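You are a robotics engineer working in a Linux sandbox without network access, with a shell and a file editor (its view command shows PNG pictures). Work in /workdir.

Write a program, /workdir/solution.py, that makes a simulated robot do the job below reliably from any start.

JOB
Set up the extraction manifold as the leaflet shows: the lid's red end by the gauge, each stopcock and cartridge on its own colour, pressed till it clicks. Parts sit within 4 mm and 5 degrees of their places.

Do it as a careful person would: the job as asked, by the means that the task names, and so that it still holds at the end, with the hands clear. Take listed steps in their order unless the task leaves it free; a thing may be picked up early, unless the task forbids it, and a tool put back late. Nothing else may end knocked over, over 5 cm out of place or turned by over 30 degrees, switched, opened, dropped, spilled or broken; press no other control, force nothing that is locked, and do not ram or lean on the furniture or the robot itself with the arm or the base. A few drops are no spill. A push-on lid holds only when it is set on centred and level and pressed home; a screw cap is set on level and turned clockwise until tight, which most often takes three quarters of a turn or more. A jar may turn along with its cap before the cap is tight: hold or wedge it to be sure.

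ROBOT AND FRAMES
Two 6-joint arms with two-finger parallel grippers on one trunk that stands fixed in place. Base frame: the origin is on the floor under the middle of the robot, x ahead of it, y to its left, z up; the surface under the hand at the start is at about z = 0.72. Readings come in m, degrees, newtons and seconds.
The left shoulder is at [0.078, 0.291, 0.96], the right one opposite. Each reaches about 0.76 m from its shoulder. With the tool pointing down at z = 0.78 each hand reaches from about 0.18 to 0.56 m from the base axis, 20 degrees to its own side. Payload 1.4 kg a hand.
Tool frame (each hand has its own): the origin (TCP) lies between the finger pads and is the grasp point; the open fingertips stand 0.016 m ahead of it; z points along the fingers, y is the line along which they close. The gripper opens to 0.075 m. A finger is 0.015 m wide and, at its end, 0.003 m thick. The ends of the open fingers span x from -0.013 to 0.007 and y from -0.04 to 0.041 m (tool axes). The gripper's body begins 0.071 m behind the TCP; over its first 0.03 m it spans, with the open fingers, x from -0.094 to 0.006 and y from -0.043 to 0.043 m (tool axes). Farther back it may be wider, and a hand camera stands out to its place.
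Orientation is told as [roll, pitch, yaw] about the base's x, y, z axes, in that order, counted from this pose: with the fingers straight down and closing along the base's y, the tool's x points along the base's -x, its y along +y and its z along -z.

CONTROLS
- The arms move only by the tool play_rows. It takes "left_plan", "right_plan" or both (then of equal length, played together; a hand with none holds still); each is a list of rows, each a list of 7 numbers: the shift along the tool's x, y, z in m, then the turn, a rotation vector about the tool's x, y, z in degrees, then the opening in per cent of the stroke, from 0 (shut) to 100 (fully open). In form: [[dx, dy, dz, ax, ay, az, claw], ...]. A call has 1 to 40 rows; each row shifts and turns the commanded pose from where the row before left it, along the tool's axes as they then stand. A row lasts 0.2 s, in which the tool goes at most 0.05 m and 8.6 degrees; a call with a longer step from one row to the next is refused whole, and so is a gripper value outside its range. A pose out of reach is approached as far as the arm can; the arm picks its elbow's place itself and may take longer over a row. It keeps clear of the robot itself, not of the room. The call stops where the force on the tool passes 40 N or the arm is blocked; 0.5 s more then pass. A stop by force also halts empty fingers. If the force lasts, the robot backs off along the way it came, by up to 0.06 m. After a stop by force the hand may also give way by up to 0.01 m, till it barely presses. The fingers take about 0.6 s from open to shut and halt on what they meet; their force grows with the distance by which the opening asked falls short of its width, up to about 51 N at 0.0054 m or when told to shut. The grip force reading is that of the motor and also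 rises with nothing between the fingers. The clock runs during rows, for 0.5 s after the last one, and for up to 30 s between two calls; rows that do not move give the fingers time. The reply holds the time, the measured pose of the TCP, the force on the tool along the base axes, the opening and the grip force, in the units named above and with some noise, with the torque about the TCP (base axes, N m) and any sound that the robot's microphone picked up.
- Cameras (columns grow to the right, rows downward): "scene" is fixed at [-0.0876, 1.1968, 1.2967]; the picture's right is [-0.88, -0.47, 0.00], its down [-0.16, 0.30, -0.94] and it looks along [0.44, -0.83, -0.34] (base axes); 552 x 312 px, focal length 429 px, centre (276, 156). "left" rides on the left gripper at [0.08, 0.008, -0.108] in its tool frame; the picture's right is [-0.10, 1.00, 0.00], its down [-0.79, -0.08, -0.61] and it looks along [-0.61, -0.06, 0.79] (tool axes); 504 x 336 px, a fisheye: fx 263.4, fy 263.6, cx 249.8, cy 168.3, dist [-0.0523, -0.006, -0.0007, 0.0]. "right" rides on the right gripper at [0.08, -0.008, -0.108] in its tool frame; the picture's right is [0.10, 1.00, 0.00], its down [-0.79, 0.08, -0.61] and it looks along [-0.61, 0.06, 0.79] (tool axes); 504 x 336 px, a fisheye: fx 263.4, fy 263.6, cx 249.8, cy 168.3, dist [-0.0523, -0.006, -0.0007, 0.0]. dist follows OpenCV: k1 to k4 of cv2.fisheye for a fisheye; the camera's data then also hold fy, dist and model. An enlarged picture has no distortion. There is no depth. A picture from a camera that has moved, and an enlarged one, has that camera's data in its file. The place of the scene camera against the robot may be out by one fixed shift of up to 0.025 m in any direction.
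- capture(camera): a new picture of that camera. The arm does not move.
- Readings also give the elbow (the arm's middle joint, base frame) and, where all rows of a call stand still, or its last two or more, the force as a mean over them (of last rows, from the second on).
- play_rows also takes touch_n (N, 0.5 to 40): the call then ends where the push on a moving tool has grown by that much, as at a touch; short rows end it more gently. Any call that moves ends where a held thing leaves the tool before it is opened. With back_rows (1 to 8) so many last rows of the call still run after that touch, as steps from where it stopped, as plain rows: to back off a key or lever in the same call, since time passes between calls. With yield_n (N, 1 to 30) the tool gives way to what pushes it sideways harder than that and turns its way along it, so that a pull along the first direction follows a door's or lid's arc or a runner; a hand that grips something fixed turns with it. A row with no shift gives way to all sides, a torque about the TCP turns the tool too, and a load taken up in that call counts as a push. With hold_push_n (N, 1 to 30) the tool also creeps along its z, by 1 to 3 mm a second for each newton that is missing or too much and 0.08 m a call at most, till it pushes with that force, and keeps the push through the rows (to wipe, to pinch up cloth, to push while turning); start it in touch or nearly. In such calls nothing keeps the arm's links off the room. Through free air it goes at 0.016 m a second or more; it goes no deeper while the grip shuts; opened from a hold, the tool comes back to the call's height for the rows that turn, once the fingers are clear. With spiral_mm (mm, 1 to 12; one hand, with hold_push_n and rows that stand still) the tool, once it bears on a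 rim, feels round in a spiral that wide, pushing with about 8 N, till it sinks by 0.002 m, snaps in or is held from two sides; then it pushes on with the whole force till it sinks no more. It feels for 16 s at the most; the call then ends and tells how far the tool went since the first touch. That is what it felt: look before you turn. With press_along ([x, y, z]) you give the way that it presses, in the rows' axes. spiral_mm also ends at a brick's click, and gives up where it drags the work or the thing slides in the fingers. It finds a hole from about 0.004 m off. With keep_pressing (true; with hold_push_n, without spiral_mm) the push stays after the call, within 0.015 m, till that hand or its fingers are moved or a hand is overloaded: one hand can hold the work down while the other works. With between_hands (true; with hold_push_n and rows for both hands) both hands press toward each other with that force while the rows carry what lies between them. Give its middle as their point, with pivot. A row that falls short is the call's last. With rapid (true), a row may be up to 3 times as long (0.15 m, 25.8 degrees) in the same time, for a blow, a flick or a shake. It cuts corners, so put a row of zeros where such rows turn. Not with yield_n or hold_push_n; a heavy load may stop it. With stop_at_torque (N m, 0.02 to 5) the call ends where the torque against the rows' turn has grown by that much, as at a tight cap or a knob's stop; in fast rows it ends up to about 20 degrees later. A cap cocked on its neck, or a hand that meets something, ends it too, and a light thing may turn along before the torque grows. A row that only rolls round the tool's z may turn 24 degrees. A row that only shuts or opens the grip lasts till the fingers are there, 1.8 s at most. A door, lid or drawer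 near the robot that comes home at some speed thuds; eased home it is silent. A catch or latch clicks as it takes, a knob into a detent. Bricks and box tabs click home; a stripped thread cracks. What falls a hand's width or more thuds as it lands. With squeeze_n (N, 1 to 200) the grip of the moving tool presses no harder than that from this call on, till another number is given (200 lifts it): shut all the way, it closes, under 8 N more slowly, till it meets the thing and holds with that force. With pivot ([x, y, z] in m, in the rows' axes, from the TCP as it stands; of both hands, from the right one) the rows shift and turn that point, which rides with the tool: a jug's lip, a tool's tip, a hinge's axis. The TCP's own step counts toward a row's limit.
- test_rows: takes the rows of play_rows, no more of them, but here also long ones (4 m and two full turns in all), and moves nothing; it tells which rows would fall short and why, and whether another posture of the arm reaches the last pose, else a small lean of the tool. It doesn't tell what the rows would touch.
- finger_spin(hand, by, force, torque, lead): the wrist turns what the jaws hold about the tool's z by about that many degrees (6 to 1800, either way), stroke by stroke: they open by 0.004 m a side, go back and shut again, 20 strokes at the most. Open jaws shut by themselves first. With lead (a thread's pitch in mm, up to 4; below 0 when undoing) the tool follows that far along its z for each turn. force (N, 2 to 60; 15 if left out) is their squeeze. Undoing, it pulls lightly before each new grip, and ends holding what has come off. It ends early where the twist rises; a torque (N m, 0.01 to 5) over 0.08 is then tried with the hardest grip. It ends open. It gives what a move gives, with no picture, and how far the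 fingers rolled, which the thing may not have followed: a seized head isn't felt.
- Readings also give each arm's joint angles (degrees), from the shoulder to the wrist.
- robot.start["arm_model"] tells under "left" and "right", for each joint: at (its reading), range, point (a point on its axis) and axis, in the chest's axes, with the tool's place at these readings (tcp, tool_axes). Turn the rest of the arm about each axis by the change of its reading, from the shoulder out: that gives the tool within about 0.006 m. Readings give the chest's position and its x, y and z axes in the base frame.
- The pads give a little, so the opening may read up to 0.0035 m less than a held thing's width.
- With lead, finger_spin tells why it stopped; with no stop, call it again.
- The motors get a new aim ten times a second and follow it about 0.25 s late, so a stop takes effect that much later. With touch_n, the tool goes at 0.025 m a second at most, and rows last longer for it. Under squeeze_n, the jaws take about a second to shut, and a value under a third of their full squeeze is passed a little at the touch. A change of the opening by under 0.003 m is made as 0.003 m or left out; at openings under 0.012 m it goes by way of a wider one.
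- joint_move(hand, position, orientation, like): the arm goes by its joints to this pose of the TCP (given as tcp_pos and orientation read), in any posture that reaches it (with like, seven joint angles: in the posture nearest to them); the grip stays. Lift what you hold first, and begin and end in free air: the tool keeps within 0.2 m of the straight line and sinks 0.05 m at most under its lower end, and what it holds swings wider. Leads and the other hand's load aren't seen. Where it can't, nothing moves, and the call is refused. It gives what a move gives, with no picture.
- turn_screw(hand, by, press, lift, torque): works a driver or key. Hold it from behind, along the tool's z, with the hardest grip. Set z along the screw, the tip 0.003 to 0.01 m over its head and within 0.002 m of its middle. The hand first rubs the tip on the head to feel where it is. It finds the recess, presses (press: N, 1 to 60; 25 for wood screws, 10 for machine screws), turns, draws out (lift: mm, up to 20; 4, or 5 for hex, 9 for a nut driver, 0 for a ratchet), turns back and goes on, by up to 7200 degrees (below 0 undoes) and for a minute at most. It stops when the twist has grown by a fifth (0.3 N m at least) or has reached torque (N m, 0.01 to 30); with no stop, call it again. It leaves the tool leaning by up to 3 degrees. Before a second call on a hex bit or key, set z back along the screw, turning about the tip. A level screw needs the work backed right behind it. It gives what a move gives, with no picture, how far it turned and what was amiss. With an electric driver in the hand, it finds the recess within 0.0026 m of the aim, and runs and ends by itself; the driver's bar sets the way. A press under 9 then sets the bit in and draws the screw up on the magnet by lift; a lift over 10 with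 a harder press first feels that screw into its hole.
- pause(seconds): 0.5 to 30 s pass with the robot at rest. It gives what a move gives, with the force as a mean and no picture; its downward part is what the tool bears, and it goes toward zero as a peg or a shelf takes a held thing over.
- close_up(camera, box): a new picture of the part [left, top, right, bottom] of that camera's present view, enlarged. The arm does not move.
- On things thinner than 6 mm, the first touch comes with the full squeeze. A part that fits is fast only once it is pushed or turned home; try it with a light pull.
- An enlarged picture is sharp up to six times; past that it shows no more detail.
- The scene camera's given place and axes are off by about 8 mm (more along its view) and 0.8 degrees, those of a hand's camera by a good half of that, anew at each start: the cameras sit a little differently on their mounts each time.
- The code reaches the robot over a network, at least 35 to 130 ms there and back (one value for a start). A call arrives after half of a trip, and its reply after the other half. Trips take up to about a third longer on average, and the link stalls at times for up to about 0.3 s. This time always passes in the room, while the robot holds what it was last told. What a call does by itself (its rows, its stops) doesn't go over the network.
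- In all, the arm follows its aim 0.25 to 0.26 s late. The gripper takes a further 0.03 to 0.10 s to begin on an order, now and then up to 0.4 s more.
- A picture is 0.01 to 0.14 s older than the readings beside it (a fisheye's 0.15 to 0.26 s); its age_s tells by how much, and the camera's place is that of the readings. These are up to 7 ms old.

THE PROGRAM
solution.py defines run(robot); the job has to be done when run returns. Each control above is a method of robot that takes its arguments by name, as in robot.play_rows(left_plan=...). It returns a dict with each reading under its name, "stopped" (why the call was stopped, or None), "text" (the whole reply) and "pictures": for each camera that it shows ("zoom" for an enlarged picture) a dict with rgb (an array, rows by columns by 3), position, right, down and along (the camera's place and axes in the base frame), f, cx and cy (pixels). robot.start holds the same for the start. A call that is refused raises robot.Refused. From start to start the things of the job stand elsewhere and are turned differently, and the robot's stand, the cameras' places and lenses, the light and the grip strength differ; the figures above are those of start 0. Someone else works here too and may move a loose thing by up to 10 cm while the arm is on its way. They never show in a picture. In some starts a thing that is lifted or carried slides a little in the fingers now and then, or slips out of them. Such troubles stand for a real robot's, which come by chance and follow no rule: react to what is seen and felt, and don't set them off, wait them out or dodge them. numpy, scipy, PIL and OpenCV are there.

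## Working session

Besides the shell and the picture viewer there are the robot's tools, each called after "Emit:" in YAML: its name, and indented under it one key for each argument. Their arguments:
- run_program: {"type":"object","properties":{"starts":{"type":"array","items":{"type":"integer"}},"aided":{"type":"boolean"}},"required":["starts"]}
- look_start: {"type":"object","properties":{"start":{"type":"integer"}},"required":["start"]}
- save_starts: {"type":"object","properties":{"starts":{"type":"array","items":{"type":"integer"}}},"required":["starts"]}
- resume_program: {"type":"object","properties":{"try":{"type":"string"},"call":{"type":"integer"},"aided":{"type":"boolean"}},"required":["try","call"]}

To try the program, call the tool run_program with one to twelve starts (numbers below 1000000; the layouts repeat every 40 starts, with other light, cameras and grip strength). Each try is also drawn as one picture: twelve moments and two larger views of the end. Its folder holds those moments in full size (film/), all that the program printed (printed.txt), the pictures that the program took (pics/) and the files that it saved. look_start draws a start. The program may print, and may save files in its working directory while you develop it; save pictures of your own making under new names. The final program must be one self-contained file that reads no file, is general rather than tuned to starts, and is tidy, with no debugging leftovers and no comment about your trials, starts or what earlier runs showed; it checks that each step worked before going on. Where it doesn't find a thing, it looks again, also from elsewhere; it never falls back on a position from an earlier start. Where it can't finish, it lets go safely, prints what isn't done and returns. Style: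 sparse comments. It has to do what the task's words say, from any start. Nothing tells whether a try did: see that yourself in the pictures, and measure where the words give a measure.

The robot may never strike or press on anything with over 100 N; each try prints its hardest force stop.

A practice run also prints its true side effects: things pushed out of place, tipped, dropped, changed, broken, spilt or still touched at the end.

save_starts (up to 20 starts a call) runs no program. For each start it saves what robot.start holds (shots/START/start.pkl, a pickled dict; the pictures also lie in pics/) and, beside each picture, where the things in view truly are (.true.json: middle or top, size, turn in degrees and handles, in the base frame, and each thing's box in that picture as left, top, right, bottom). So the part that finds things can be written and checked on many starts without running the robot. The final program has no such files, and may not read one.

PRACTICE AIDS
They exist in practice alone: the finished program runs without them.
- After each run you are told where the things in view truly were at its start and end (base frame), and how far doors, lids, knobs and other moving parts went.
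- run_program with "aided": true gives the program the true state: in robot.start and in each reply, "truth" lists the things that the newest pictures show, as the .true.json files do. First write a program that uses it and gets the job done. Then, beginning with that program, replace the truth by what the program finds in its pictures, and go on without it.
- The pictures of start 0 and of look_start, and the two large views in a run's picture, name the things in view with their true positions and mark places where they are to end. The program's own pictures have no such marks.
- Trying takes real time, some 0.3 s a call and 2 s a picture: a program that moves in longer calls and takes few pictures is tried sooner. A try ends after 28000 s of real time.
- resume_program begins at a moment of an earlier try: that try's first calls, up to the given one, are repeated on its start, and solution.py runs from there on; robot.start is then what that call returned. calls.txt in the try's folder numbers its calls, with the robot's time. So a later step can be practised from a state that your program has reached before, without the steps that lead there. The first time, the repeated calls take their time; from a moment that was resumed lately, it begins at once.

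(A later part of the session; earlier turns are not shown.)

```bash
cd /workdir; ls; wc -l src/*.py; cat src/10_base.py src/20_arm.py
```

```text
ba.py
dev.py
fitdims.py
geo.py
lay.py
models0.py
mont.py
pics
runs
shots
solution.py
src
start0
t1.py
t10.py
t11.py
t12.py
t13.py
t14.py
t15.py
t16.py
t17.py
t18.py
t19.py
t2.py
t20.py
t21.py
t22.py
t23.py
t24.py
t25.py
t26.py
t27.py
t28.py
t29.py
t3.py
t30.py
t31.py
t32.py
t33.py
t34.py
t35.py
t36.py
t37.py
t38.py
t39.py
t4.py
t40.py
t41.py
t42.py
t43.py
t5.py
t6.py
t7.py
t8.py
t9.py
v
  193 src/10_base.py
  181 src/20_arm.py
  213 src/30_view.py
  147 src/35_shapes.py
   47 src/36_models.py
  138 src/40_fit.py
  175 src/50_find.py
   92 src/60_space.py
  115 src/62_grips.py
   77 src/64_routes.py
  116 src/70_bench.py
   27 src/exp1.py
   95 src/exp2.py
   48 src/exp3.py
   19 src/exp4.py
   67 src/kin0.py
 1750 total
"""Sets up the extraction manifold: carrier, vials, lid, stopcocks, cartridges."""
import math
import os
from dataclasses import dataclass, field, replace
from functools import cache, cached_property
from itertools import combinations, product

os.environ.setdefault("OPENBLAS_NUM_THREADS", "1")

import cv2
import numpy as np

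cv2.setNumThreads(1)

DEG = math.pi / 180
EX, EY, EZ = np.eye(3)
TABLE = 0.72
SIDES = {"left": 1, "right": -1}


class Failed(Exception):
    """A step did not work out."""


# ---------------------------------------------------------------- geometry

def norm(v):
    return np.sqrt((np.asarray(v) ** 2).sum(-1))


def unit(v):
    return np.asarray(v) / (norm(v)[..., None] + 1e-12)


def cross(a, b):
    a, b = np.asarray(a), np.asarray(b)
    return np.stack([a[..., 1] * b[..., 2] - a[..., 2] * b[..., 1],
                     a[..., 2] * b[..., 0] - a[..., 0] * b[..., 2],
                     a[..., 0] * b[..., 1] - a[..., 1] * b[..., 0]], -1)


def skew(v):
    return cross(np.eye(3), np.asarray(v)[..., None, :])


def wrap(angle):
    return (angle + math.pi) % (2 * math.pi) - math.pi


def turn(axis, angle):
    """Rotation about axis 0, 1 or 2; the angle may be an array."""
    i, j = (axis + 1) % 3, (axis + 2) % 3
    R = np.zeros(np.shape(angle) + (3, 3))
    R[..., axis, axis] = 1
    R[..., i, i] = R[..., j, j] = np.cos(angle)
    R[..., j, i] = np.sin(angle)
    R[..., i, j] = -R[..., j, i]
    return R


def rot(vector):
    return cv2.Rodrigues(np.array(vector, float))[0]


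def rotvec(R):
    v = np.array([R[2, 1] - R[1, 2], R[0, 2] - R[2, 0], R[1, 0] - R[0, 1]]) / 2
    sine, cosine = norm(v), (np.trace(R) - 1) / 2
    if sine < 1e-4 and cosine < 0:
        return cv2.Rodrigues(np.ascontiguousarray(R))[0].ravel()
    return v * (math.atan2(sine, cosine) / (sine + 1e-15))


def pose(R=None, p=(0, 0, 0)):
    R, p = np.eye(3) if R is None else R, np.asarray(p, float)
    T = np.zeros(np.broadcast_shapes(R.shape[:-2], p.shape[:-1]) + (4, 4))
    T[..., :3, :3], T[..., :3, 3], T[..., 3, 3] = R, p, 1
    return T


def flat(x, y, z, yaw):
    return pose(turn(2, yaw), (x, y, z))


def inv(T):
    R = np.swapaxes(T[..., :3, :3], -1, -2)
    return pose(R, -(R @ T[..., :3, 3:])[..., 0])


def apply(T, points):
    return np.asarray(points) @ T[:3, :3].T + T[:3, 3]


def shifted(T, shift):
    return pose(T[..., :3, :3], T[..., :3, 3] + shift)


def turned(T, vector, about):
    R = rot(vector)
    return pose(R @ T[:3, :3], about + R @ (T[:3, 3] - about))


def yaw_of(T):
    return math.atan2(T[1, 0], T[0, 0])


def heading(angle):
    return np.array([math.cos(angle), math.sin(angle), 0.0])


def frame_along(z, x_hint):
    z = unit(z)
    x = unit(x_hint - z * (z @ x_hint))
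    return np.stack([x, cross(z, x), z], 1)


# -------------------------------------------------------------- kinematics

DOWN = np.diag([-1.0, 1.0, -1.0])
WRIST_TO_TCP = np.array([0.044, 0.0, 0.16626])
UPPER_ARM, FOREARM, WRIST_LINK = 0.26412, (-0.0601, 0.24503), 0.07422
LOW = np.array([-148, -88, 2, -88, 2, -118]) * DEG
HIGH = np.array([173, 118, 175, 88, 178, 118]) * DEG
STIFFNESS = np.array([80, 80, 80, 10, 10, 10.0])
# A finger's outline in the tool's x and z, with its thickness there.
FINGER = [(0.0055, 0.016, 0.002), (-0.009, 0.016, 0.002), (0.006, -0.012, 0.0065), (-0.032, -0.012, 0.0065),
          (0.006, -0.052, 0.022), (-0.064, -0.052, 0.022)]
LINK_MASS = np.array([1.4, 1.0, 0.45, 0.4, 0.7])


def shoulder(side):
    return np.array([0.06, 0.3 * SIDES[side], 0.96])


def chain(side, q):
    """Joint origins, joint axes and tool pose; q may be a stack of postures."""
    s, q = SIDES[side], np.asarray(q)
    R1 = turn(2, -s * q[..., 0])
    R2, R3, R4 = (R1 @ turn(1, q[..., 1:k].sum(-1)) for k in (2, 3, 4))
    R6 = R4 @ turn(0, -s * (q[..., 4] - math.pi / 2)) @ turn(2, -s * q[..., 5])
    p1 = shoulder(side) + 0 * R1[..., 0]
    p2 = p1 + 0.0199 * R1[..., 0]
    p3 = p2 + UPPER_ARM * R2[..., 2]
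    p4 = p3 + FOREARM[0] * R3[..., 0] + FOREARM[1] * R3[..., 2]
    p5 = p4 + WRIST_LINK * R4[..., 2]
    origins = np.stack([p1, p2, p3, p4, p5, p5], -2)
    axes = np.stack([-s * R1[..., 2], R1[..., 1], R1[..., 1], R1[..., 1],
                     -s * R4[..., 0], -s * R6[..., 2]], -2)
    return origins, axes, pose(R6, p5 + R6 @ WRIST_TO_TCP)


def fk(side, q):
    return chain(side, q)[2]


def ik(side, T):
    """Joint angles for tool poses, and their slack (rad) to limits and singular postures."""
    s, R = SIDES[side], T[..., :3, :3]
    w = T[..., :3, 3] - R @ WRIST_TO_TCP - shoulder(side)
    azimuth = np.arctan2(w[..., 1], w[..., 0])
    L = turn(2, -azimuth) @ R
    lean = -np.arcsin(np.clip(L[..., 1, 2], -1, 1))
    pitch = np.arctan2(L[..., 0, 2], L[..., 2, 2]) % (2 * math.pi)
    M = turn(0, -lean) @ turn(1, -pitch) @ L
    r = np.hypot(w[..., 0], w[..., 1]) - 0.0199 - WRIST_LINK * np.sin(pitch)
    z = w[..., 2] - WRIST_LINK * np.cos(pitch)
    fore = math.hypot(*FOREARM)
    c = (r * r + z * z - UPPER_ARM ** 2 - fore ** 2) / (2 * UPPER_ARM * fore)
    bend = np.arccos(np.clip(c, -1, 1))
    q2 = np.arctan2(r, z) - np.arctan2(fore * np.sin(bend), UPPER_ARM + fore * np.cos(bend))
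    q3 = bend + math.atan2(-FOREARM[0], FOREARM[1])
    q = np.stack([-s * azimuth, q2, q3, pitch - q2 - q3, math.pi / 2 - s * lean,
                  -s * np.arctan2(M[..., 1, 0], M[..., 0, 0])], -1)
    slack = np.minimum(np.minimum(q - LOW, HIGH - q).min(-1), 72 * DEG - abs(lean))
    return q, np.minimum(slack, (bend - 12 * DEG) / 2 - np.maximum(c - 1, 0))


def jacobian(side, q, point=None):
    """Rows: velocity of the point (the TCP by default), then angular velocity."""
    origins, axes, T = chain(side, q)
    point = T[..., :3, 3] if point is None else point
    return np.swapaxes(np.concatenate([cross(axes, point[..., None, :] - origins), axes], -1), -1, -2)


def gravity_torque(side, q):
    origins, axes, T = chain(side, q)
    wrist, ahead = origins[..., 4, :], T[..., :3, 2]
    centres = np.stack([(origins[..., k, :] + origins[..., k + 1, :]) / 2 for k in (1, 2, 3)]
                       + [wrist + 0.02 * ahead, wrist + 0.075 * ahead + 0.005 * T[..., :3, 0]], -2)
    borne = LINK_MASS * (np.arange(1, 6) >= np.arange(6)[:, None])
    lever = borne @ centres - borne.sum(1)[:, None] * origins
    return (cross(lever, -9.81 * EZ) * axes).sum(-1)


# ------------------------------------------------------------------ the arms

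SAG = np.array([0, 0.05, 0.07, 0.2, 0.3, 0]) * DEG
LASH = np.array([0.12, 0.05, 0.03, 0.07, 0.1, 0.16]) * DEG
LOADED_LASH = np.array([0, 0.04, 0.0, 0.13, 0.08, 0.07]) * DEG
DRAG = np.array([0.33, 0.3, 0.4, 0.6, 0.8, 0.7]) * DEG
DRAG_PER_NM = np.array([0, 0.11, 0.11, 0.45, 0.3, 0]) * DEG
STROKE = 0.075
LEAN = turned(np.eye(4), (0, -1.1 * DEG, 0), np.array([0.28, 0, TABLE]))


def read_pose(reply, side):
    roll, pitch, yaw = np.array(reply[side + "_orientation"]) * DEG
    return pose(turn(2, yaw) @ turn(1, pitch) @ turn(0, roll) @ DOWN, reply[side + "_tcp_pos"])


class Arm:
    """One soft arm. Callers deal in true poses; offsets, sag and friction are made up for here."""

    def __init__(self, robot, side):
        self.robot, self.side = robot, side
        self.offset, self.base = np.zeros(6), LEAN
        self.claw, self.weight, self.way = 100.0, 0.0, np.zeros(6)
        self.held = self.grasp = None
        # Lag of each joint behind its command: (drag + drag per N m * load) * way + bias.
        self.lag = np.stack([DRAG, DRAG_PER_NM, np.zeros(6)], 1)
        self.lag_cov = np.array([np.diag([0.25 * DEG, 0.3 * k + 1e-6, 0.3 * DEG]) ** 2 for k in DRAG_PER_NM])
        self.read(robot.start)
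        self.resync()
        picture = robot.start["pictures"][side]
        self.mount = inv(read_pose(robot.start, side)) @ picture_pose(picture)
        self.lens, self.cast = Lens(picture), np.ones(3, np.float32)

    def read(self, reply):
        self.reply, side = reply, self.side
        q = np.array(reply[side + "_joint angles"])[[0, 1, 3, 4, 5, 6]] * DEG
        J = jacobian(side, q)[:3]
        miss = np.array(reply[side + "_tcp_pos"]) - fk(side, q)[:3, 3]
        self.motor = q + J.T @ np.linalg.solve(J @ J.T + 0.05 * np.eye(3), miss)
        self.gap = reply[side + "_finger_gap"]
        self.force = np.array(reply.get(side + "_mean force", reply[side + "_ft_force"]))

    def resync(self):
        self.aim = self.motor.copy()
        self.aim_pose = fk(self.side, self.aim)

    def wind(self, q, way):
        """How far the links stand from the motors."""
        torque = gravity_torque(self.side, q)
        return self.offset + SAG * torque + LOADED_LASH * np.tanh(torque / 0.05) - LASH * way

    @property
    def q(self):
        return self.motor + self.wind(self.motor, self.way)

    @property
    def tool(self):
        return self.fk(self.q)

    def fk(self, q):
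        return self.base @ fk(self.side, q)

    def ik(self, T):
        return ik(self.side, inv(self.base) @ T)

    def jacobian(self, q, point=None):
        point = None if point is None else apply(inv(self.base), point)
        return np.kron(np.eye(2), self.base[:3, :3]) @ jacobian(self.side, q, point)

    def _lag_terms(self, q, way):
        load = abs(gravity_torque(self.side, q))
        return np.stack([way, way * load, np.ones_like(load)], -1)

    def lead(self, q, way, push=(0, 0, 0), at=None):
        """How far the command must lie beyond the motors to move this way and push so."""
        J = self.jacobian(q, at)[..., :3, :]
        torque = (np.asarray(push) + self.weight * EZ) @ J
        return (self._lag_terms(q, way) * self.lag).sum(-1) + torque / STIFFNESS

    def learn(self, moved):
        terms = self._lag_terms(self.motor, self.way)
        miss = self.aim - self.motor - self.lead(self.motor, self.way)
        for j in np.flatnonzero(moved & (abs(miss) < 1.5 * DEG)):
            self.lag_cov[j][2, 2] += (0.03 * DEG) ** 2
            spread = self.lag_cov[j] @ terms[j]
            gain = spread / (terms[j] @ spread + (0.2 * DEG) ** 2)
            self.lag[j] += gain * miss[j]
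            self.lag_cov[j] -= np.outer(gain, spread)

    def rows(self, aims):
        """Rows of play_rows that lead through these commanded joint angles."""
        rows = []
        for aim in aims:
            aim = np.clip(aim, LOW + [0, 0, 14 * DEG, 0, 0, 0], HIGH)
            step = inv(self.aim_pose) @ fk(self.side, aim)
            parts = int(max(norm(step[:3, 3]) / 0.047, norm(rotvec(step[:3, :3])) / (8.2 * DEG))) + 1
            for k in range(1, parts + 1):
                T = fk(self.side, self.aim + (aim - self.aim) * k / parts)
                step = inv(self.aim_pose) @ T
                rows.append([*step[:3, 3].tolist(), *(rotvec(step[:3, :3]) / DEG).tolist(), self.claw])
                self.aim_pose = T
            self.aim = aim
        return rows

    def aims_for(self, path):
        """Commands that make the links follow these joint angles, one row each."""
        path = np.array(path)
        here, way, ways = self.q, self.way.copy(), []
        for k, q in enumerate(path):
            soon = path[min(k + 2, len(path) - 1)] - here
            way = np.where(abs(soon) > 0.08 * DEG, np.sign(soon), way)
            here = np.where((q - here) * way > 0, q, here)
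            ways.append(way)
        ways, self.way = np.array(ways), way
        return path - self.wind(path, ways) + self.lead(path, ways)

    def send(self, aims, **options):
        return play({self: self.rows(aims)}, **options)

    def follow(self, path, free=True, **options):
        before = self.motor
        stopped = self.send(self.aims_for(path), **options)
        if free and not stopped and not self.weight:
            self.learn((self.motor - before) * self.way > 0.5 * DEG)
        return stopped

    def glide(self, goal, step=0.01, **options):
        path = self.line_path(goal, step)
        return self.follow(path + path[-1:] * 2, **options)

    def settle(self, goal, point, within, tries=3):
        """Nudges the joints till a point in the tool frame is where the goal pose has it."""
        q = self.ik(goal)[0]
        for _ in range(tries):
            if norm(apply(self.tool, point) - apply(goal, point)) < within:
                break
            miss = q - self.q
            way = np.where(abs(miss) > 0.1 * DEG, np.sign(miss), 0)
            back = q - self.wind(q, way) + self.lead(q, way)
            aim = np.where(way == self.way, self.aim + miss, np.where(way == 0, self.aim, back))
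            self.way = np.where(way == 0, self.way, way)
            self.send([aim] * 3)

    def grip(self, gap, rows=3):
        self.claw = float(np.clip(100 * gap / STROKE, 0, 100))
        self.send([self.aim] * rows)

    def joint_path(self, goal, start=None, pace=1.0):
        start = self.q if start is None else start
        T = fk(self.side, np.linspace(start, goal, 9))
        steps = inv(T[:-1]) @ T[1:]
        need = max(norm(steps[:, :3, 3]).max() / 0.04, max(norm(rotvec(s[:3, :3])) for s in steps) / (7 * DEG))
        return list(np.linspace(start, goal, int(8 * need / pace) + 2)[1:])

    def line_path(self, goal, step=0.01, start=None):
        start = self.tool if start is None else start
        spin = rotvec(goal[:3, :3] @ start[:3, :3].T)
        shift = goal[:3, 3] - start[:3, 3]
        count = int(max(norm(shift) / step, norm(spin) / (4 * DEG))) + 1
        poses = [pose(rot(spin * t) @ start[:3, :3], start[:3, 3] + shift * t)
                 for t in np.linspace(0, 1, count + 1)[1:]]
        return list(self.ik(np.array(poses))[0])


def play(plans, **options):
    """Plays the rows of one or both arms; tells why they were stopped, if they were."""
    length = max(len(rows) for rows in plans.values())
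    for first in range(0, length, 40):
        count = min(40, length - first)
        named = {arm.side + "_plan": (rows[first:] + [[0] * 6 + [arm.claw]] * count)[:count]
                 for arm, rows in plans.items()}
        reply = next(iter(plans)).robot.play_rows(**named, **options)
        for arm in plans:
            arm.read(reply)
            if reply["stopped"]:
                arm.resync()
        if reply["stopped"]:
            return reply["stopped"]
    return None
```

```bash
cd /workdir; cat src/30_view.py src/35_shapes.py src/36_models.py
```

```text
# ---------------------------------------------------------------- the cameras

OFFSET_SPREAD = np.array([1.2, 0.5, 0.7, 1.8, 1.6, 2.2]) * DEG
MOUNT_SPREAD = np.array([0.003] * 3 + [0.45 * DEG] * 3)
WOBBLE = np.array([0.1, 0.06, 0.06, 0.08, 0.08, 0.12]) * DEG
OPEN_TIPS = np.array([[0.0028, -0.04, 0.015], [0.0038, 0.04, 0.015]])


def picture_pose(picture):
    u, _, vt = np.linalg.svd(np.array([picture["right"], picture["down"], picture["along"]]).T)
    return pose(u @ vt, picture["position"])


def sample(image, pixels, how=cv2.INTER_LINEAR):
    """The image at these pixels; zero outside."""
    shape = pixels.shape[:-1]
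    count = math.prod(shape)
    grid = np.full((count // 1024 + 1, 1024, 2), -9, np.float32)
    grid.reshape(-1, 2)[:count] = np.clip(pixels.reshape(-1, 2), -9, 2000)
    return cv2.remap(image, grid, None, how).reshape((-1,) + image.shape[2:])[:count].reshape(shape + image.shape[2:])


class Lens:
    def __init__(self, picture):
        self.f = np.array([picture["f"], picture.get("fy", picture["f"])])
        self.centre = np.array([picture["cx"], picture["cy"]]) - 0.5
        self.dist = picture["dist"] if picture.get("model") == "fisheye" else None
        self.size = np.array(picture["rgb"].shape[1::-1])

    def _stretch(self, angle):
        a = angle * angle
        return 1 + a * (self.dist[0] + a * (self.dist[1] + a * (self.dist[2] + a * self.dist[3])))

    def project(self, X):
        if self.dist is None:
            return self.centre + self.f * X[..., :2] / np.maximum(X[..., 2:], 1e-6)
        r = np.hypot(X[..., 0], X[..., 1]) + 1e-12
        angle = np.minimum(np.arctan2(r, X[..., 2]), 1.6)
        return self.centre + self.f * X[..., :2] * (angle * self._stretch(angle) / r)[..., None]

    def rays(self, pixels):
        xy = (np.asarray(pixels) - self.centre) / self.f
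        if self.dist is None:
            return unit(np.concatenate([xy, np.ones_like(xy[..., :1])], -1))
        angle = r = np.minimum(norm(xy)[..., None], 1.3) + 1e-12
        for _ in range(8):
            angle = r / self._stretch(angle)
        return unit(np.concatenate([xy * np.sin(angle) / r, np.cos(angle)], -1))

    def slope(self, X):
        """How the pixels move with the points."""
        here = self.project(X)
        return np.stack([(self.project(X + 1e-6 * axis) - here) / 1e-6 for axis in np.eye(3)], -1)


def hand_mask(lens, mount, gap):
    """Where a hand's camera sees past its gripper."""
    mask = np.ones(lens.size[::-1], np.uint8)
    if lens.dist is not None:
        mask[:] = 0
        cv2.circle(mask, lens.centre.round().astype(int), int(0.94 * lens.f[0]), 1, -1)
    blocks = [[(x, s * (gap / 2 + y), z) for x, z, thick in FINGER for y in (-0.0004, thick + 0.0015)] for s in (1, -1)]
    blocks.append([(x, y, z) for x in (-0.094, 0.008) for y in (-0.066, 0.066) for z in (-0.052, -0.08)])
    for corners in map(np.array, blocks):
        t = np.linspace(0, 0.5, 4)[:, None, None, None]
        points = (corners * t + corners[:, None] * (1 - t)).reshape(-1, 3)
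        pixels = np.clip(lens.project(apply(inv(mount), points)), -5000, 5000)
        cv2.fillConvexPoly(mask, cv2.convexHull(pixels.round().astype(np.int32)), 0)
    return cv2.erode(mask, np.ones((5, 5)), borderValue=0)


class View:
    """A hand camera's picture with the place it was taken from."""

    def __init__(self, picture, arm):
        self.rgb, self.lens, self.arm = picture["rgb"], Lens(picture), arm
        self.motor, self.way, self.gap = arm.motor, arm.way, arm.gap
        self.place()

    def place(self, nudge=0.0):
        self.q = self.motor + self.arm.wind(self.motor, self.way) + nudge
        self.tool = self.arm.fk(self.q)
        self.pose = self.tool @ self.arm.mount
        self.eye = self.pose[:3, 3]

    @cached_property
    def mask(self):
        return hand_mask(self.lens, self.arm.mount, self.gap)

    @cached_property
    def balanced(self):
        """The picture with the bench at about 1 in each channel."""
        rgb = self.rgb.astype(np.float32) / self.arm.cast
        thin = rgb[::4, ::4][self.mask[::4, ::4] > 0]
        plain = thin[np.ptp(thin, axis=1) < 0.12 * thin.max(1)].mean(1)
        return rgb / np.float32(np.clip(np.median(np.r_[plain, 160]), 120, 200))

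    def local(self, points):
        return (np.asarray(points) - self.eye) @ self.pose[:3, :3]

    def project(self, points):
        return self.lens.project(self.local(points))

    def rays(self, pixels):
        return self.lens.rays(pixels) @ self.pose[:3, :3].T

    def sees(self, pixels):
        return sample(self.mask, pixels, cv2.INTER_NEAREST) > 0


def fingertips(views):
    """The pixels of the open fingertips, which stay dark whatever passes behind them."""
    bright = np.sort([v.rgb.max(2) for v in views], 0)[-3].astype(np.float32)
    tips = []
    for u, v in views[0].lens.project(apply(inv(views[0].arm.mount), OPEN_TIPS)).round().astype(int):
        patch = cv2.resize(bright[v - 30:v + 30, u - 30:u + 30], None, fx=4, fy=4, interpolation=cv2.INTER_CUBIC)
        dark = patch < np.percentile(patch, [3, 60]).mean()
        _, labels, stats, _ = cv2.connectedComponentsWithStats(dark.astype(np.uint8))
        top = np.argwhere(labels == 1 + stats[1:, 4].argmax())[:480, ::-1]
        tips.append((top.mean(0) + 0.5) / 4 - 30.5 + (u, v))
    return np.array(tips)


def features(view):
    mask = cv2.erode(hand_mask(view.lens, view.arm.mount, view.gap), np.ones((9, 9)))
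    sift = cv2.SIFT_create(900, 3, 0.02, 10, 1.3, cv2.CV_32F, True)
    keys, marks = sift.detectAndCompute(cv2.cvtColor(view.rgb, cv2.COLOR_RGB2GRAY), mask)
    if marks is None:
        return np.zeros((0, 3)), np.zeros((0, 128), np.float32)
    return view.lens.rays([k.pt for k in keys]), np.sqrt(marks / (marks.sum(1, keepdims=True) + 1e-6))


def match_features(views):
    """Likely matches: two views, the rays in their cameras, and the features' numbers in the first."""
    found, pairs = [features(v) for v in views], []
    for i, j in combinations(range(len(views)), 2):
        (rays_i, marks_i), (rays_j, marks_j) = found[i], found[j]
        base = views[j].eye - views[i].eye
        if min(len(rays_i), len(rays_j)) < 10 or norm(base) < 0.02:
            continue
        alike = marks_i @ marks_j.T
        a, b = np.arange(len(alike)), alike.argmax(1)
        best, mutual = alike[a, b], alike.argmax(0)[b] == a
        alike[a, b] = 0
        distinct = 1 - best < 0.68 * (1 - alike.max(1))
        U, V = rays_i @ views[i].pose[:3, :3].T, rays_j[b] @ views[j].pose[:3, :3].T
        meet = (abs(cross(U, V) @ unit(base)) < 0.2) & ((U - V) @ unit(base) > -0.05)
        a = a[mutual & distinct & meet]
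        if len(a) >= 8:
            pairs.append((i, j, rays_i[a], rays_j[b[a]], a))
    return pairs


def calibrate(arms, views):
    """Fits joint offsets and camera mounts so that the rays of matched features meet."""
    pairs = match_features(views)
    mounts = [arm.mount for arm in arms]
    tips = [fingertips([v for v in views if v.arm is arm]) for arm in arms]
    spread = np.concatenate([OFFSET_SPREAD, MOUNT_SPREAD] * 2 + [WOBBLE] * len(views))
    x = np.zeros(len(spread))
    for scale in np.r_[np.geomspace(0.06, 0.0015, 14), [0.0015] * 5]:
        H, g = np.diag(spread ** -2.0), x / spread ** 2
        for k, arm in enumerate(arms):
            own = slice(12 * k + 6, 12 * k + 12)
            arm.offset = x[12 * k:12 * k + 6].copy()
            arm.mount = mounts[k] @ pose(rot(x[own][3:]), x[own][:3])
            X = apply(inv(arm.mount), OPEN_TIPS)
            slope = arm.lens.slope(X)
            J = np.concatenate([-slope, slope @ skew(X)], -1).reshape(4, 6) / 0.4
            H[own, own] += J.T @ J
            g[own] += J.T @ (arm.lens.project(X) - tips[k]).ravel() / 0.4
        moves = np.zeros((len(views), 6, len(x)))
        for i, v in enumerate(views):
            own, k = slice(24 + 6 * i, 30 + 6 * i), 12 * arms.index(v.arm)
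            v.place(x[own])
            moves[i, :, own] = moves[i, :, k:k + 6] = v.arm.jacobian(v.q, v.eye)
            moves[i, :3, k + 6:k + 9] = moves[i, 3:, k + 9:k + 12] = v.pose[:3, :3]
        for i, j, U, V, _ in pairs:
            U, V = U @ views[i].pose[:3, :3].T, V @ views[j].pose[:3, :3].T
            t, n = views[j].eye - views[i].eye, cross(U, V)
            across = 2 * t - U * (U @ t)[:, None] - V * (V @ t)[:, None]
            size = np.sqrt(across @ t + 1e-6)[:, None]
            miss = (n @ t)[:, None] / size
            by_t = n - miss * across / size
            J = np.hstack([-by_t, cross(U, cross(V, t)), by_t, cross(V, cross(t, U))]) / size
            weight = (scale ** 2 / (scale ** 2 + miss ** 2)) ** 2 / (4 * scale * 0.0015)
            M = np.vstack([moves[i], moves[j]])
            H += M.T @ (J.T @ (J * weight)) @ M
            g += M.T @ (J.T @ (miss * weight))[:, 0]
        x -= np.linalg.solve(H, g)
    return landmarks(views, pairs)


def landmarks(views, pairs):
    """The points on which at least three views agree."""
    guesses = {}
    for i, j, U, V, numbers in pairs:
        U, V = U @ views[i].pose[:3, :3].T, V @ views[j].pose[:3, :3].T
        t, c = views[j].eye - views[i].eye, np.minimum((U * V).sum(1), 0.9999)
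        along_u, along_v = (U @ t - c * (V @ t)) / (1 - c * c), (c * (U @ t) - V @ t) / (1 - c * c)
        P = U * along_u[:, None]
        good = (c < 0.985) & (along_u > 0.1) & (along_v > 0.1) & (norm(P - t - V * along_v[:, None]) < 0.002)
        for number, point in zip(numbers[good], P[good] + views[i].eye):
            guesses.setdefault((i, number), []).append(point)
    points = [np.median(g, 0) for g in guesses.values() if len(g) > 1 and np.ptp(g, axis=0).max() < 0.008]
    return np.array(points).reshape(-1, 3)


def bench_cast(views):
    """The camera's colour cast, from the grey bench."""
    bench = np.stack(np.meshgrid(np.arange(0.3, 0.7, 0.01), np.arange(-0.4, 0.5, 0.01), TABLE), -1).reshape(-1, 3)
    seen = np.concatenate([sample(v.rgb, pixels[v.sees(pixels)]) for v in views for pixels in [v.project(bench)]]) + 1.0
    return np.median(seen / seen.mean(1, keepdims=True), 0).astype(np.float32)
# ------------------------------------------------------------------- shapes

COLOURS = ["red", "orange", "yellow", "green", "blue", "purple"]
WHITE, GREY, DARK, AMBER, GLASS, BRASS, OWN = range(6, 13)
UNKNOWN = -1

# Each paint's hue and its width, least and most saturation, least and most brightness.
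PAINTS = np.array([
    (1.5, 9, 0.3, 9, 0.3, 9), (21.5, 9, 0.33, 9, 0.45, 9), (47, 11, 0.3, 9, 0.4, 9),
    (135, 18, 0.29, 9, 0.2, 9), (224, 18, 0.25, 9, 0.2, 9), (270.5, 18, 0.2, 9, 0.2, 9),
    (0, 999, -9, 0.2, 0.55, 9), (0, 999, -9, 0.16, 0.25, 1.3), (0, 999, -9, 9, -9, 0.8),
    (0, 999, -9, 9, -9, 0.8), (145, 45, 0.06, 0.32, 0.3, 1.5), (55, 25, 0.25, 9, 0.3, 9),
    (0, 999, -9, 9, -9, 9)], np.float32)


def hsv_of(rgb):
    return cv2.cvtColor(np.asarray(rgb, np.float32).reshape(-1, 1, 3), cv2.COLOR_RGB2HSV).reshape(rgb.shape)


def likeness(paint, hsv):
    """From 0 to 1: how well these colours suit the paint."""
    hue, width, least, most, dimmest, brightest = np.moveaxis(PAINTS[paint], -1, 0)
    h, s, v = np.moveaxis(hsv, -1, 0)
    margin = np.minimum((width - abs((h - hue + 180) % 360 - 180)) / (0.6 * width), (most - s) / 0.08)
    margin = np.minimum(margin, (s - least) / (0.4 * abs(least)))
    return np.clip(0.5 + np.minimum(margin, np.minimum(v - dimmest, brightest - v) / 0.16), 0, 1)


@dataclass
class Solids:
    """Boxes (size: half lengths) and round solids (size: lower radius, upper radius, half height)."""
    pose: np.ndarray
    size: np.ndarray
    round: np.ndarray
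    paint: np.ndarray
    mark: np.ndarray

    @staticmethod
    def join(groups):
        return Solids(*(np.concatenate(column) for column in zip(*(astuple(g) for g in groups))))

    def __getitem__(self, which):
        return Solids(*(column[which] for column in astuple(self)))

    def __len__(self):
        return len(self.size)

    def bounds(self):
        wide = np.where(self.round, self.size[:, :2].max(1), norm(self.size[:, :2]))
        return self.pose[:, :3, 3], np.hypot(wide, self.size[:, 2])

    def points(self, k, U):
        """Points on solids k, from coordinates that run from -1 to 1."""
        size = self.size[k]
        radius = (size[:, 0] + size[:, 1] + (size[:, 1] - size[:, 0]) * U[:, 2]) / 2
        size[:, :2] = np.where(self.round[k, None], radius[:, None], size[:, :2])
        return np.einsum("nij,nj->ni", self.pose[k, :3, :3], U * size) + self.pose[k, :3, 3]

    def cast(self, eye, rays, on_glass=False):
        """For each ray the depth of its first hit, the solid (-1 for none) and the face."""
        centres, radii = self.bounds()
        near = norm(centres - eye) ** 2 - np.maximum(rays @ (centres - eye).T, 0) ** 2 < radii ** 2
        n, k = np.nonzero(near & (np.reshape(on_glass, (-1, 1)) | (self.paint != GLASS)))
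        o = np.einsum("kij,ki->kj", self.pose[:, :3, :3], eye - centres)[k]
        d = np.einsum("nij,ni->nj", self.pose[k, :3, :3], rays[n]) + 1e-12
        size, rounded = self.size[k], self.round[k]
        half = np.where(rounded[:, None], size + (1, 1, 0), size)
        enter, leave = (-np.sign(d) * half - o) / d, ((np.sign(d) * half - o) / d).min(1)
        face, t = enter.argmax(1), enter.max(1)
        taper = (size[:, 1] - size[:, 0]) / (2 * size[:, 2])
        r, dr = size[:, :2].mean(1) + taper * o[:, 2], taper * d[:, 2]
        a = (d[:, :2] ** 2).sum(1) - dr * dr
        b, c = (o[:, :2] * d[:, :2]).sum(1) - r * dr, (o[:, :2] ** 2).sum(1) - r * r
        side = rounded & ((a * t + 2 * b) * t + c > 0)
        wall = (-b - np.sqrt(np.maximum(b * b - a * c, 0))) / (a + 1e-15)
        hit = ~side | ((b * b > a * c) & (wall >= t))
        t, face = np.where(side, wall, t), np.where(side, 0, face)
        order = np.flatnonzero(hit & (t < leave) & (t > 0))
        order = order[np.argsort(-t[order])]
        depth, solid, faces = np.full(len(rays), np.inf), np.full(len(rays), -1), np.zeros(len(rays), int)
        depth[n[order]], solid[n[order]], faces[n[order]] = t[order], k[order], face[order]
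        return depth, solid, faces


def astuple(solids):
    return solids.pose, solids.size, solids.round, solids.paint, solids.mark


def solid(paint, place, size, rounded, mark=False):
    return Solids(place[None], np.array([size]) / 1000, np.array([rounded]), np.array([paint]), np.array([mark]))


def box(paint, length, width, low, high, x=0, y=0):
    """Like all the solids' measures, these are in millimetres."""
    return solid(paint, pose(None, np.array([x, y, (low + high) / 2]) / 1000), (length / 2, width / 2, (high - low) / 2), False)


def tube(paint, radius, low, high, top_radius=None, x=0, y=0, mark=False):
    place = pose(None, np.array([x, y, (low + high) / 2]) / 1000)
    return solid(paint, place, (radius, top_radius or radius, (high - low) / 2), True, mark)


def disc(paint, radius, height, x=0, layer=1):
    """A hole or a printed spot."""
    return tube(paint, radius, height - 0.02, height + 0.02 * layer, x=x, mark=True)


def stub(paint, radius, length, axis, centre):
    """A round solid that lies along x (0) or y (1)."""
    return solid(paint, pose(turn(1 - axis, math.pi / 2), np.array(centre) / 1000), (radius, radius, length / 2), True)


class Shape:
    """Solids, with points along their edges half a millimetre apart."""

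    def __init__(self, *groups):
        self.solids = solids = Solids.join(groups)
        curves = []
        for k, size in enumerate(solids.size):
            if not solids.round[k]:
                for axis, a, b in product(range(3), (-1, 1), (-1, 1)):
                    curves.append((k, 2 * size[axis], lambda t, n=axis, a=a, b=b: np.roll([1.9 * t - 0.95, a + 0 * t, b + 0 * t], n, 0)))
                continue
            for end in (1,) if solids.mark[k] else (-1, 1):
                ring = 2 * math.pi * size[(end + 1) // 2]
                curves.append((k, ring, lambda t, z=end: [np.cos(2 * math.pi * t), np.sin(2 * math.pi * t), z + 0 * t]))
            for side in () if solids.mark[k] else (-1, 1):
                curves.append((k, 2 * size[2], lambda t, s=side: [0 * t, 2 * s + 0 * t, 1.8 * t - 0.9]))
        parts = []
        for k, length, curve in curves:
            count = int(length / 0.0005) + 1
            t = (np.arange(count) + 0.5) / count
            parts.append((np.full(count, k), np.transpose(curve(t)), np.transpose(curve(t + 1 / count))))
        self.k, self.here, self.next = (np.concatenate(column) for column in zip(*parts))
        self.lot = (np.arange(len(self.k)) * 0.618034) % 1

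    def edges(self, eye):
        """Edge points and their successors, with the flanks of round solids as seen from the eye."""
        solids = self.solids
        e = np.einsum("kij,ki->kj", solids.pose[:, :3, :3], eye - solids.pose[:, :3, 3])
        taper = (solids.size[:, 1] - solids.size[:, 0]) / (2 * solids.size[:, 2])
        spread = np.arccos(np.clip((solids.size[:, :2].mean(1) + taper * e[:, 2]) / (norm(e[:, :2]) + 1e-9), -1, 1))
        flank = abs(self.here[:, 1]) > 1.5
        angle = np.arctan2(e[:, 1], e[:, 0])[self.k[flank]] + self.here[flank, 1] / 2 * spread[self.k[flank]]
        here, onward = self.here.copy(), self.next.copy()
        here[flank, :2] = onward[flank, :2] = np.stack([np.cos(angle), np.sin(angle)], 1)
        return here, onward
def row(pitch):
    return (np.arange(6) - 2.5) * pitch


def rack(height, hole):
    return Shape(box(GREY, 236, 44, 0, height), *(disc(DARK, hole, height, x) for x in row(40)))


def luer(paint):
    return tube(paint, 1.3, 0, 1.9, 2.35), tube(paint, 2.35, 1.9, 9)


# A part's z runs up from its tip. The gauge is at the tank's -x end, and so is the lid's red spot.
GAUGE = np.array([-92.5, -65, 58])
FITTINGS = stub(DARK, 16.5, 14, 1, GAUGE), stub(BRASS, 4.5, 20, 0, (-132, 0, 49))
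SHAPES = {
    "tank": Shape(box(GLASS, 242.5, 99.5, 3, 115.5), *FITTINGS,
                  *(tube(DARK, 7.8, 0, 3, x=x, y=y) for x in (-104.5, 104.5) for y in (-35, 35))),
    "carrier": Shape(box(WHITE, 228, 84, 0, 4), box(WHITE, 220, 32, 4, 12.5), box(WHITE, 220, 32, 55, 67),
                     *(box(WHITE, 7, 32, 12.5, 55, x) for x in (-106.5, 106.5)),
                     *(disc(UNKNOWN, 8.45, z, x) for x in row(35) for z in (12.5, 67))),
    "lid": Shape(box(WHITE, 232, 88, 0, 8.8), box(WHITE, 243.5, 99.6, 8.8, 15), box(WHITE, 216, 28, 15, 32),
                 *(disc(paint, radius, 32, x, layer) for colour, x in enumerate(row(35))
                   for paint, radius, layer in ((colour, 11, 1), (WHITE, 3.9, 2), (DARK, 2.3, 3)))),
    "vial rack": rack(32, 8.8), "stopcock rack": rack(18, 2.7), "cartridge rack": rack(32, 7.7),
    "vial": Shape(tube(AMBER, 7.8, 0, 68), tube(WHITE, 7.8, 68, 78), tube(AMBER, 7.8, 78, 92),
                  disc(UNKNOWN, 7.9, 92), disc(DARK, 6.7, 92, layer=2)),
    "stopcock": Shape(*luer(OWN), tube(OWN, 6.47, 9, 41), disc(OWN, 3.7, 41),
                      stub(WHITE, 4, 5.5, 1, (0, -6.75, 20)), box(WHITE, 3.3, 2.4, 13.2, 26.7, y=-10.7)),
    "cartridge": Shape(*luer(WHITE), tube(WHITE, 4, 9, 12, 7.5), tube(WHITE, 7.5, 12, 35), tube(OWN, 7.5, 35, 63),
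                       tube(WHITE, 7.5, 63, 71), tube(WHITE, 10.5, 71, 73), disc(UNKNOWN, 5.9, 73)),
}
HULLS = {kind: shape.solids[~shape.solids.mark] for kind, shape in SHAPES.items()} | {
    "tank": Solids.join([*FITTINGS, *(box(GLASS, 244, 5, 0, 118, y=y) for y in (-47.5, 47.5)),
                         *(box(GLASS, 5, 100, 0, 118, x) for x in (-119.5, 119.5))]),
    "vial": tube(AMBER, 8, 0, 92),
    "stopcock": Solids.join([tube(OWN, 2.4, 0, 9), tube(OWN, 6.5, 9, 41), box(WHITE, 4, 6, 13, 27, y=-9)]),
    "cartridge": Solids.join([tube(WHITE, 2.4, 0, 9), tube(WHITE, 7.5, 10, 71), tube(WHITE, 10.5, 71, 73)]),
}
EXTENT = {kind: np.array(size) / 1000 for kind, size in {
    "tank": (244, 100, 118), "carrier": (228, 84, 67), "lid": (244, 100, 32),
    "vial rack": (236, 44, 32), "stopcock rack": (236, 44, 18), "cartridge rack": (236, 44, 32),
    "vial": (16, 16, 92), "stopcock": (13, 13, 41), "cartridge": (15, 15, 73)}.items()}
# The height of a part's tip in its rack.
SEAT = {"vial": 0.007, "stopcock": 0.009, "cartridge": 0.007}
# Of a part on its side: the middle of its colour, that point's height, and the slope of its axis.
LYING = {"vial": (0.04, 0.008, 0), "stopcock": (0.025, 0.0065, 0), "cartridge": (0.049, 0.0094, 2.9 * DEG)}
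```

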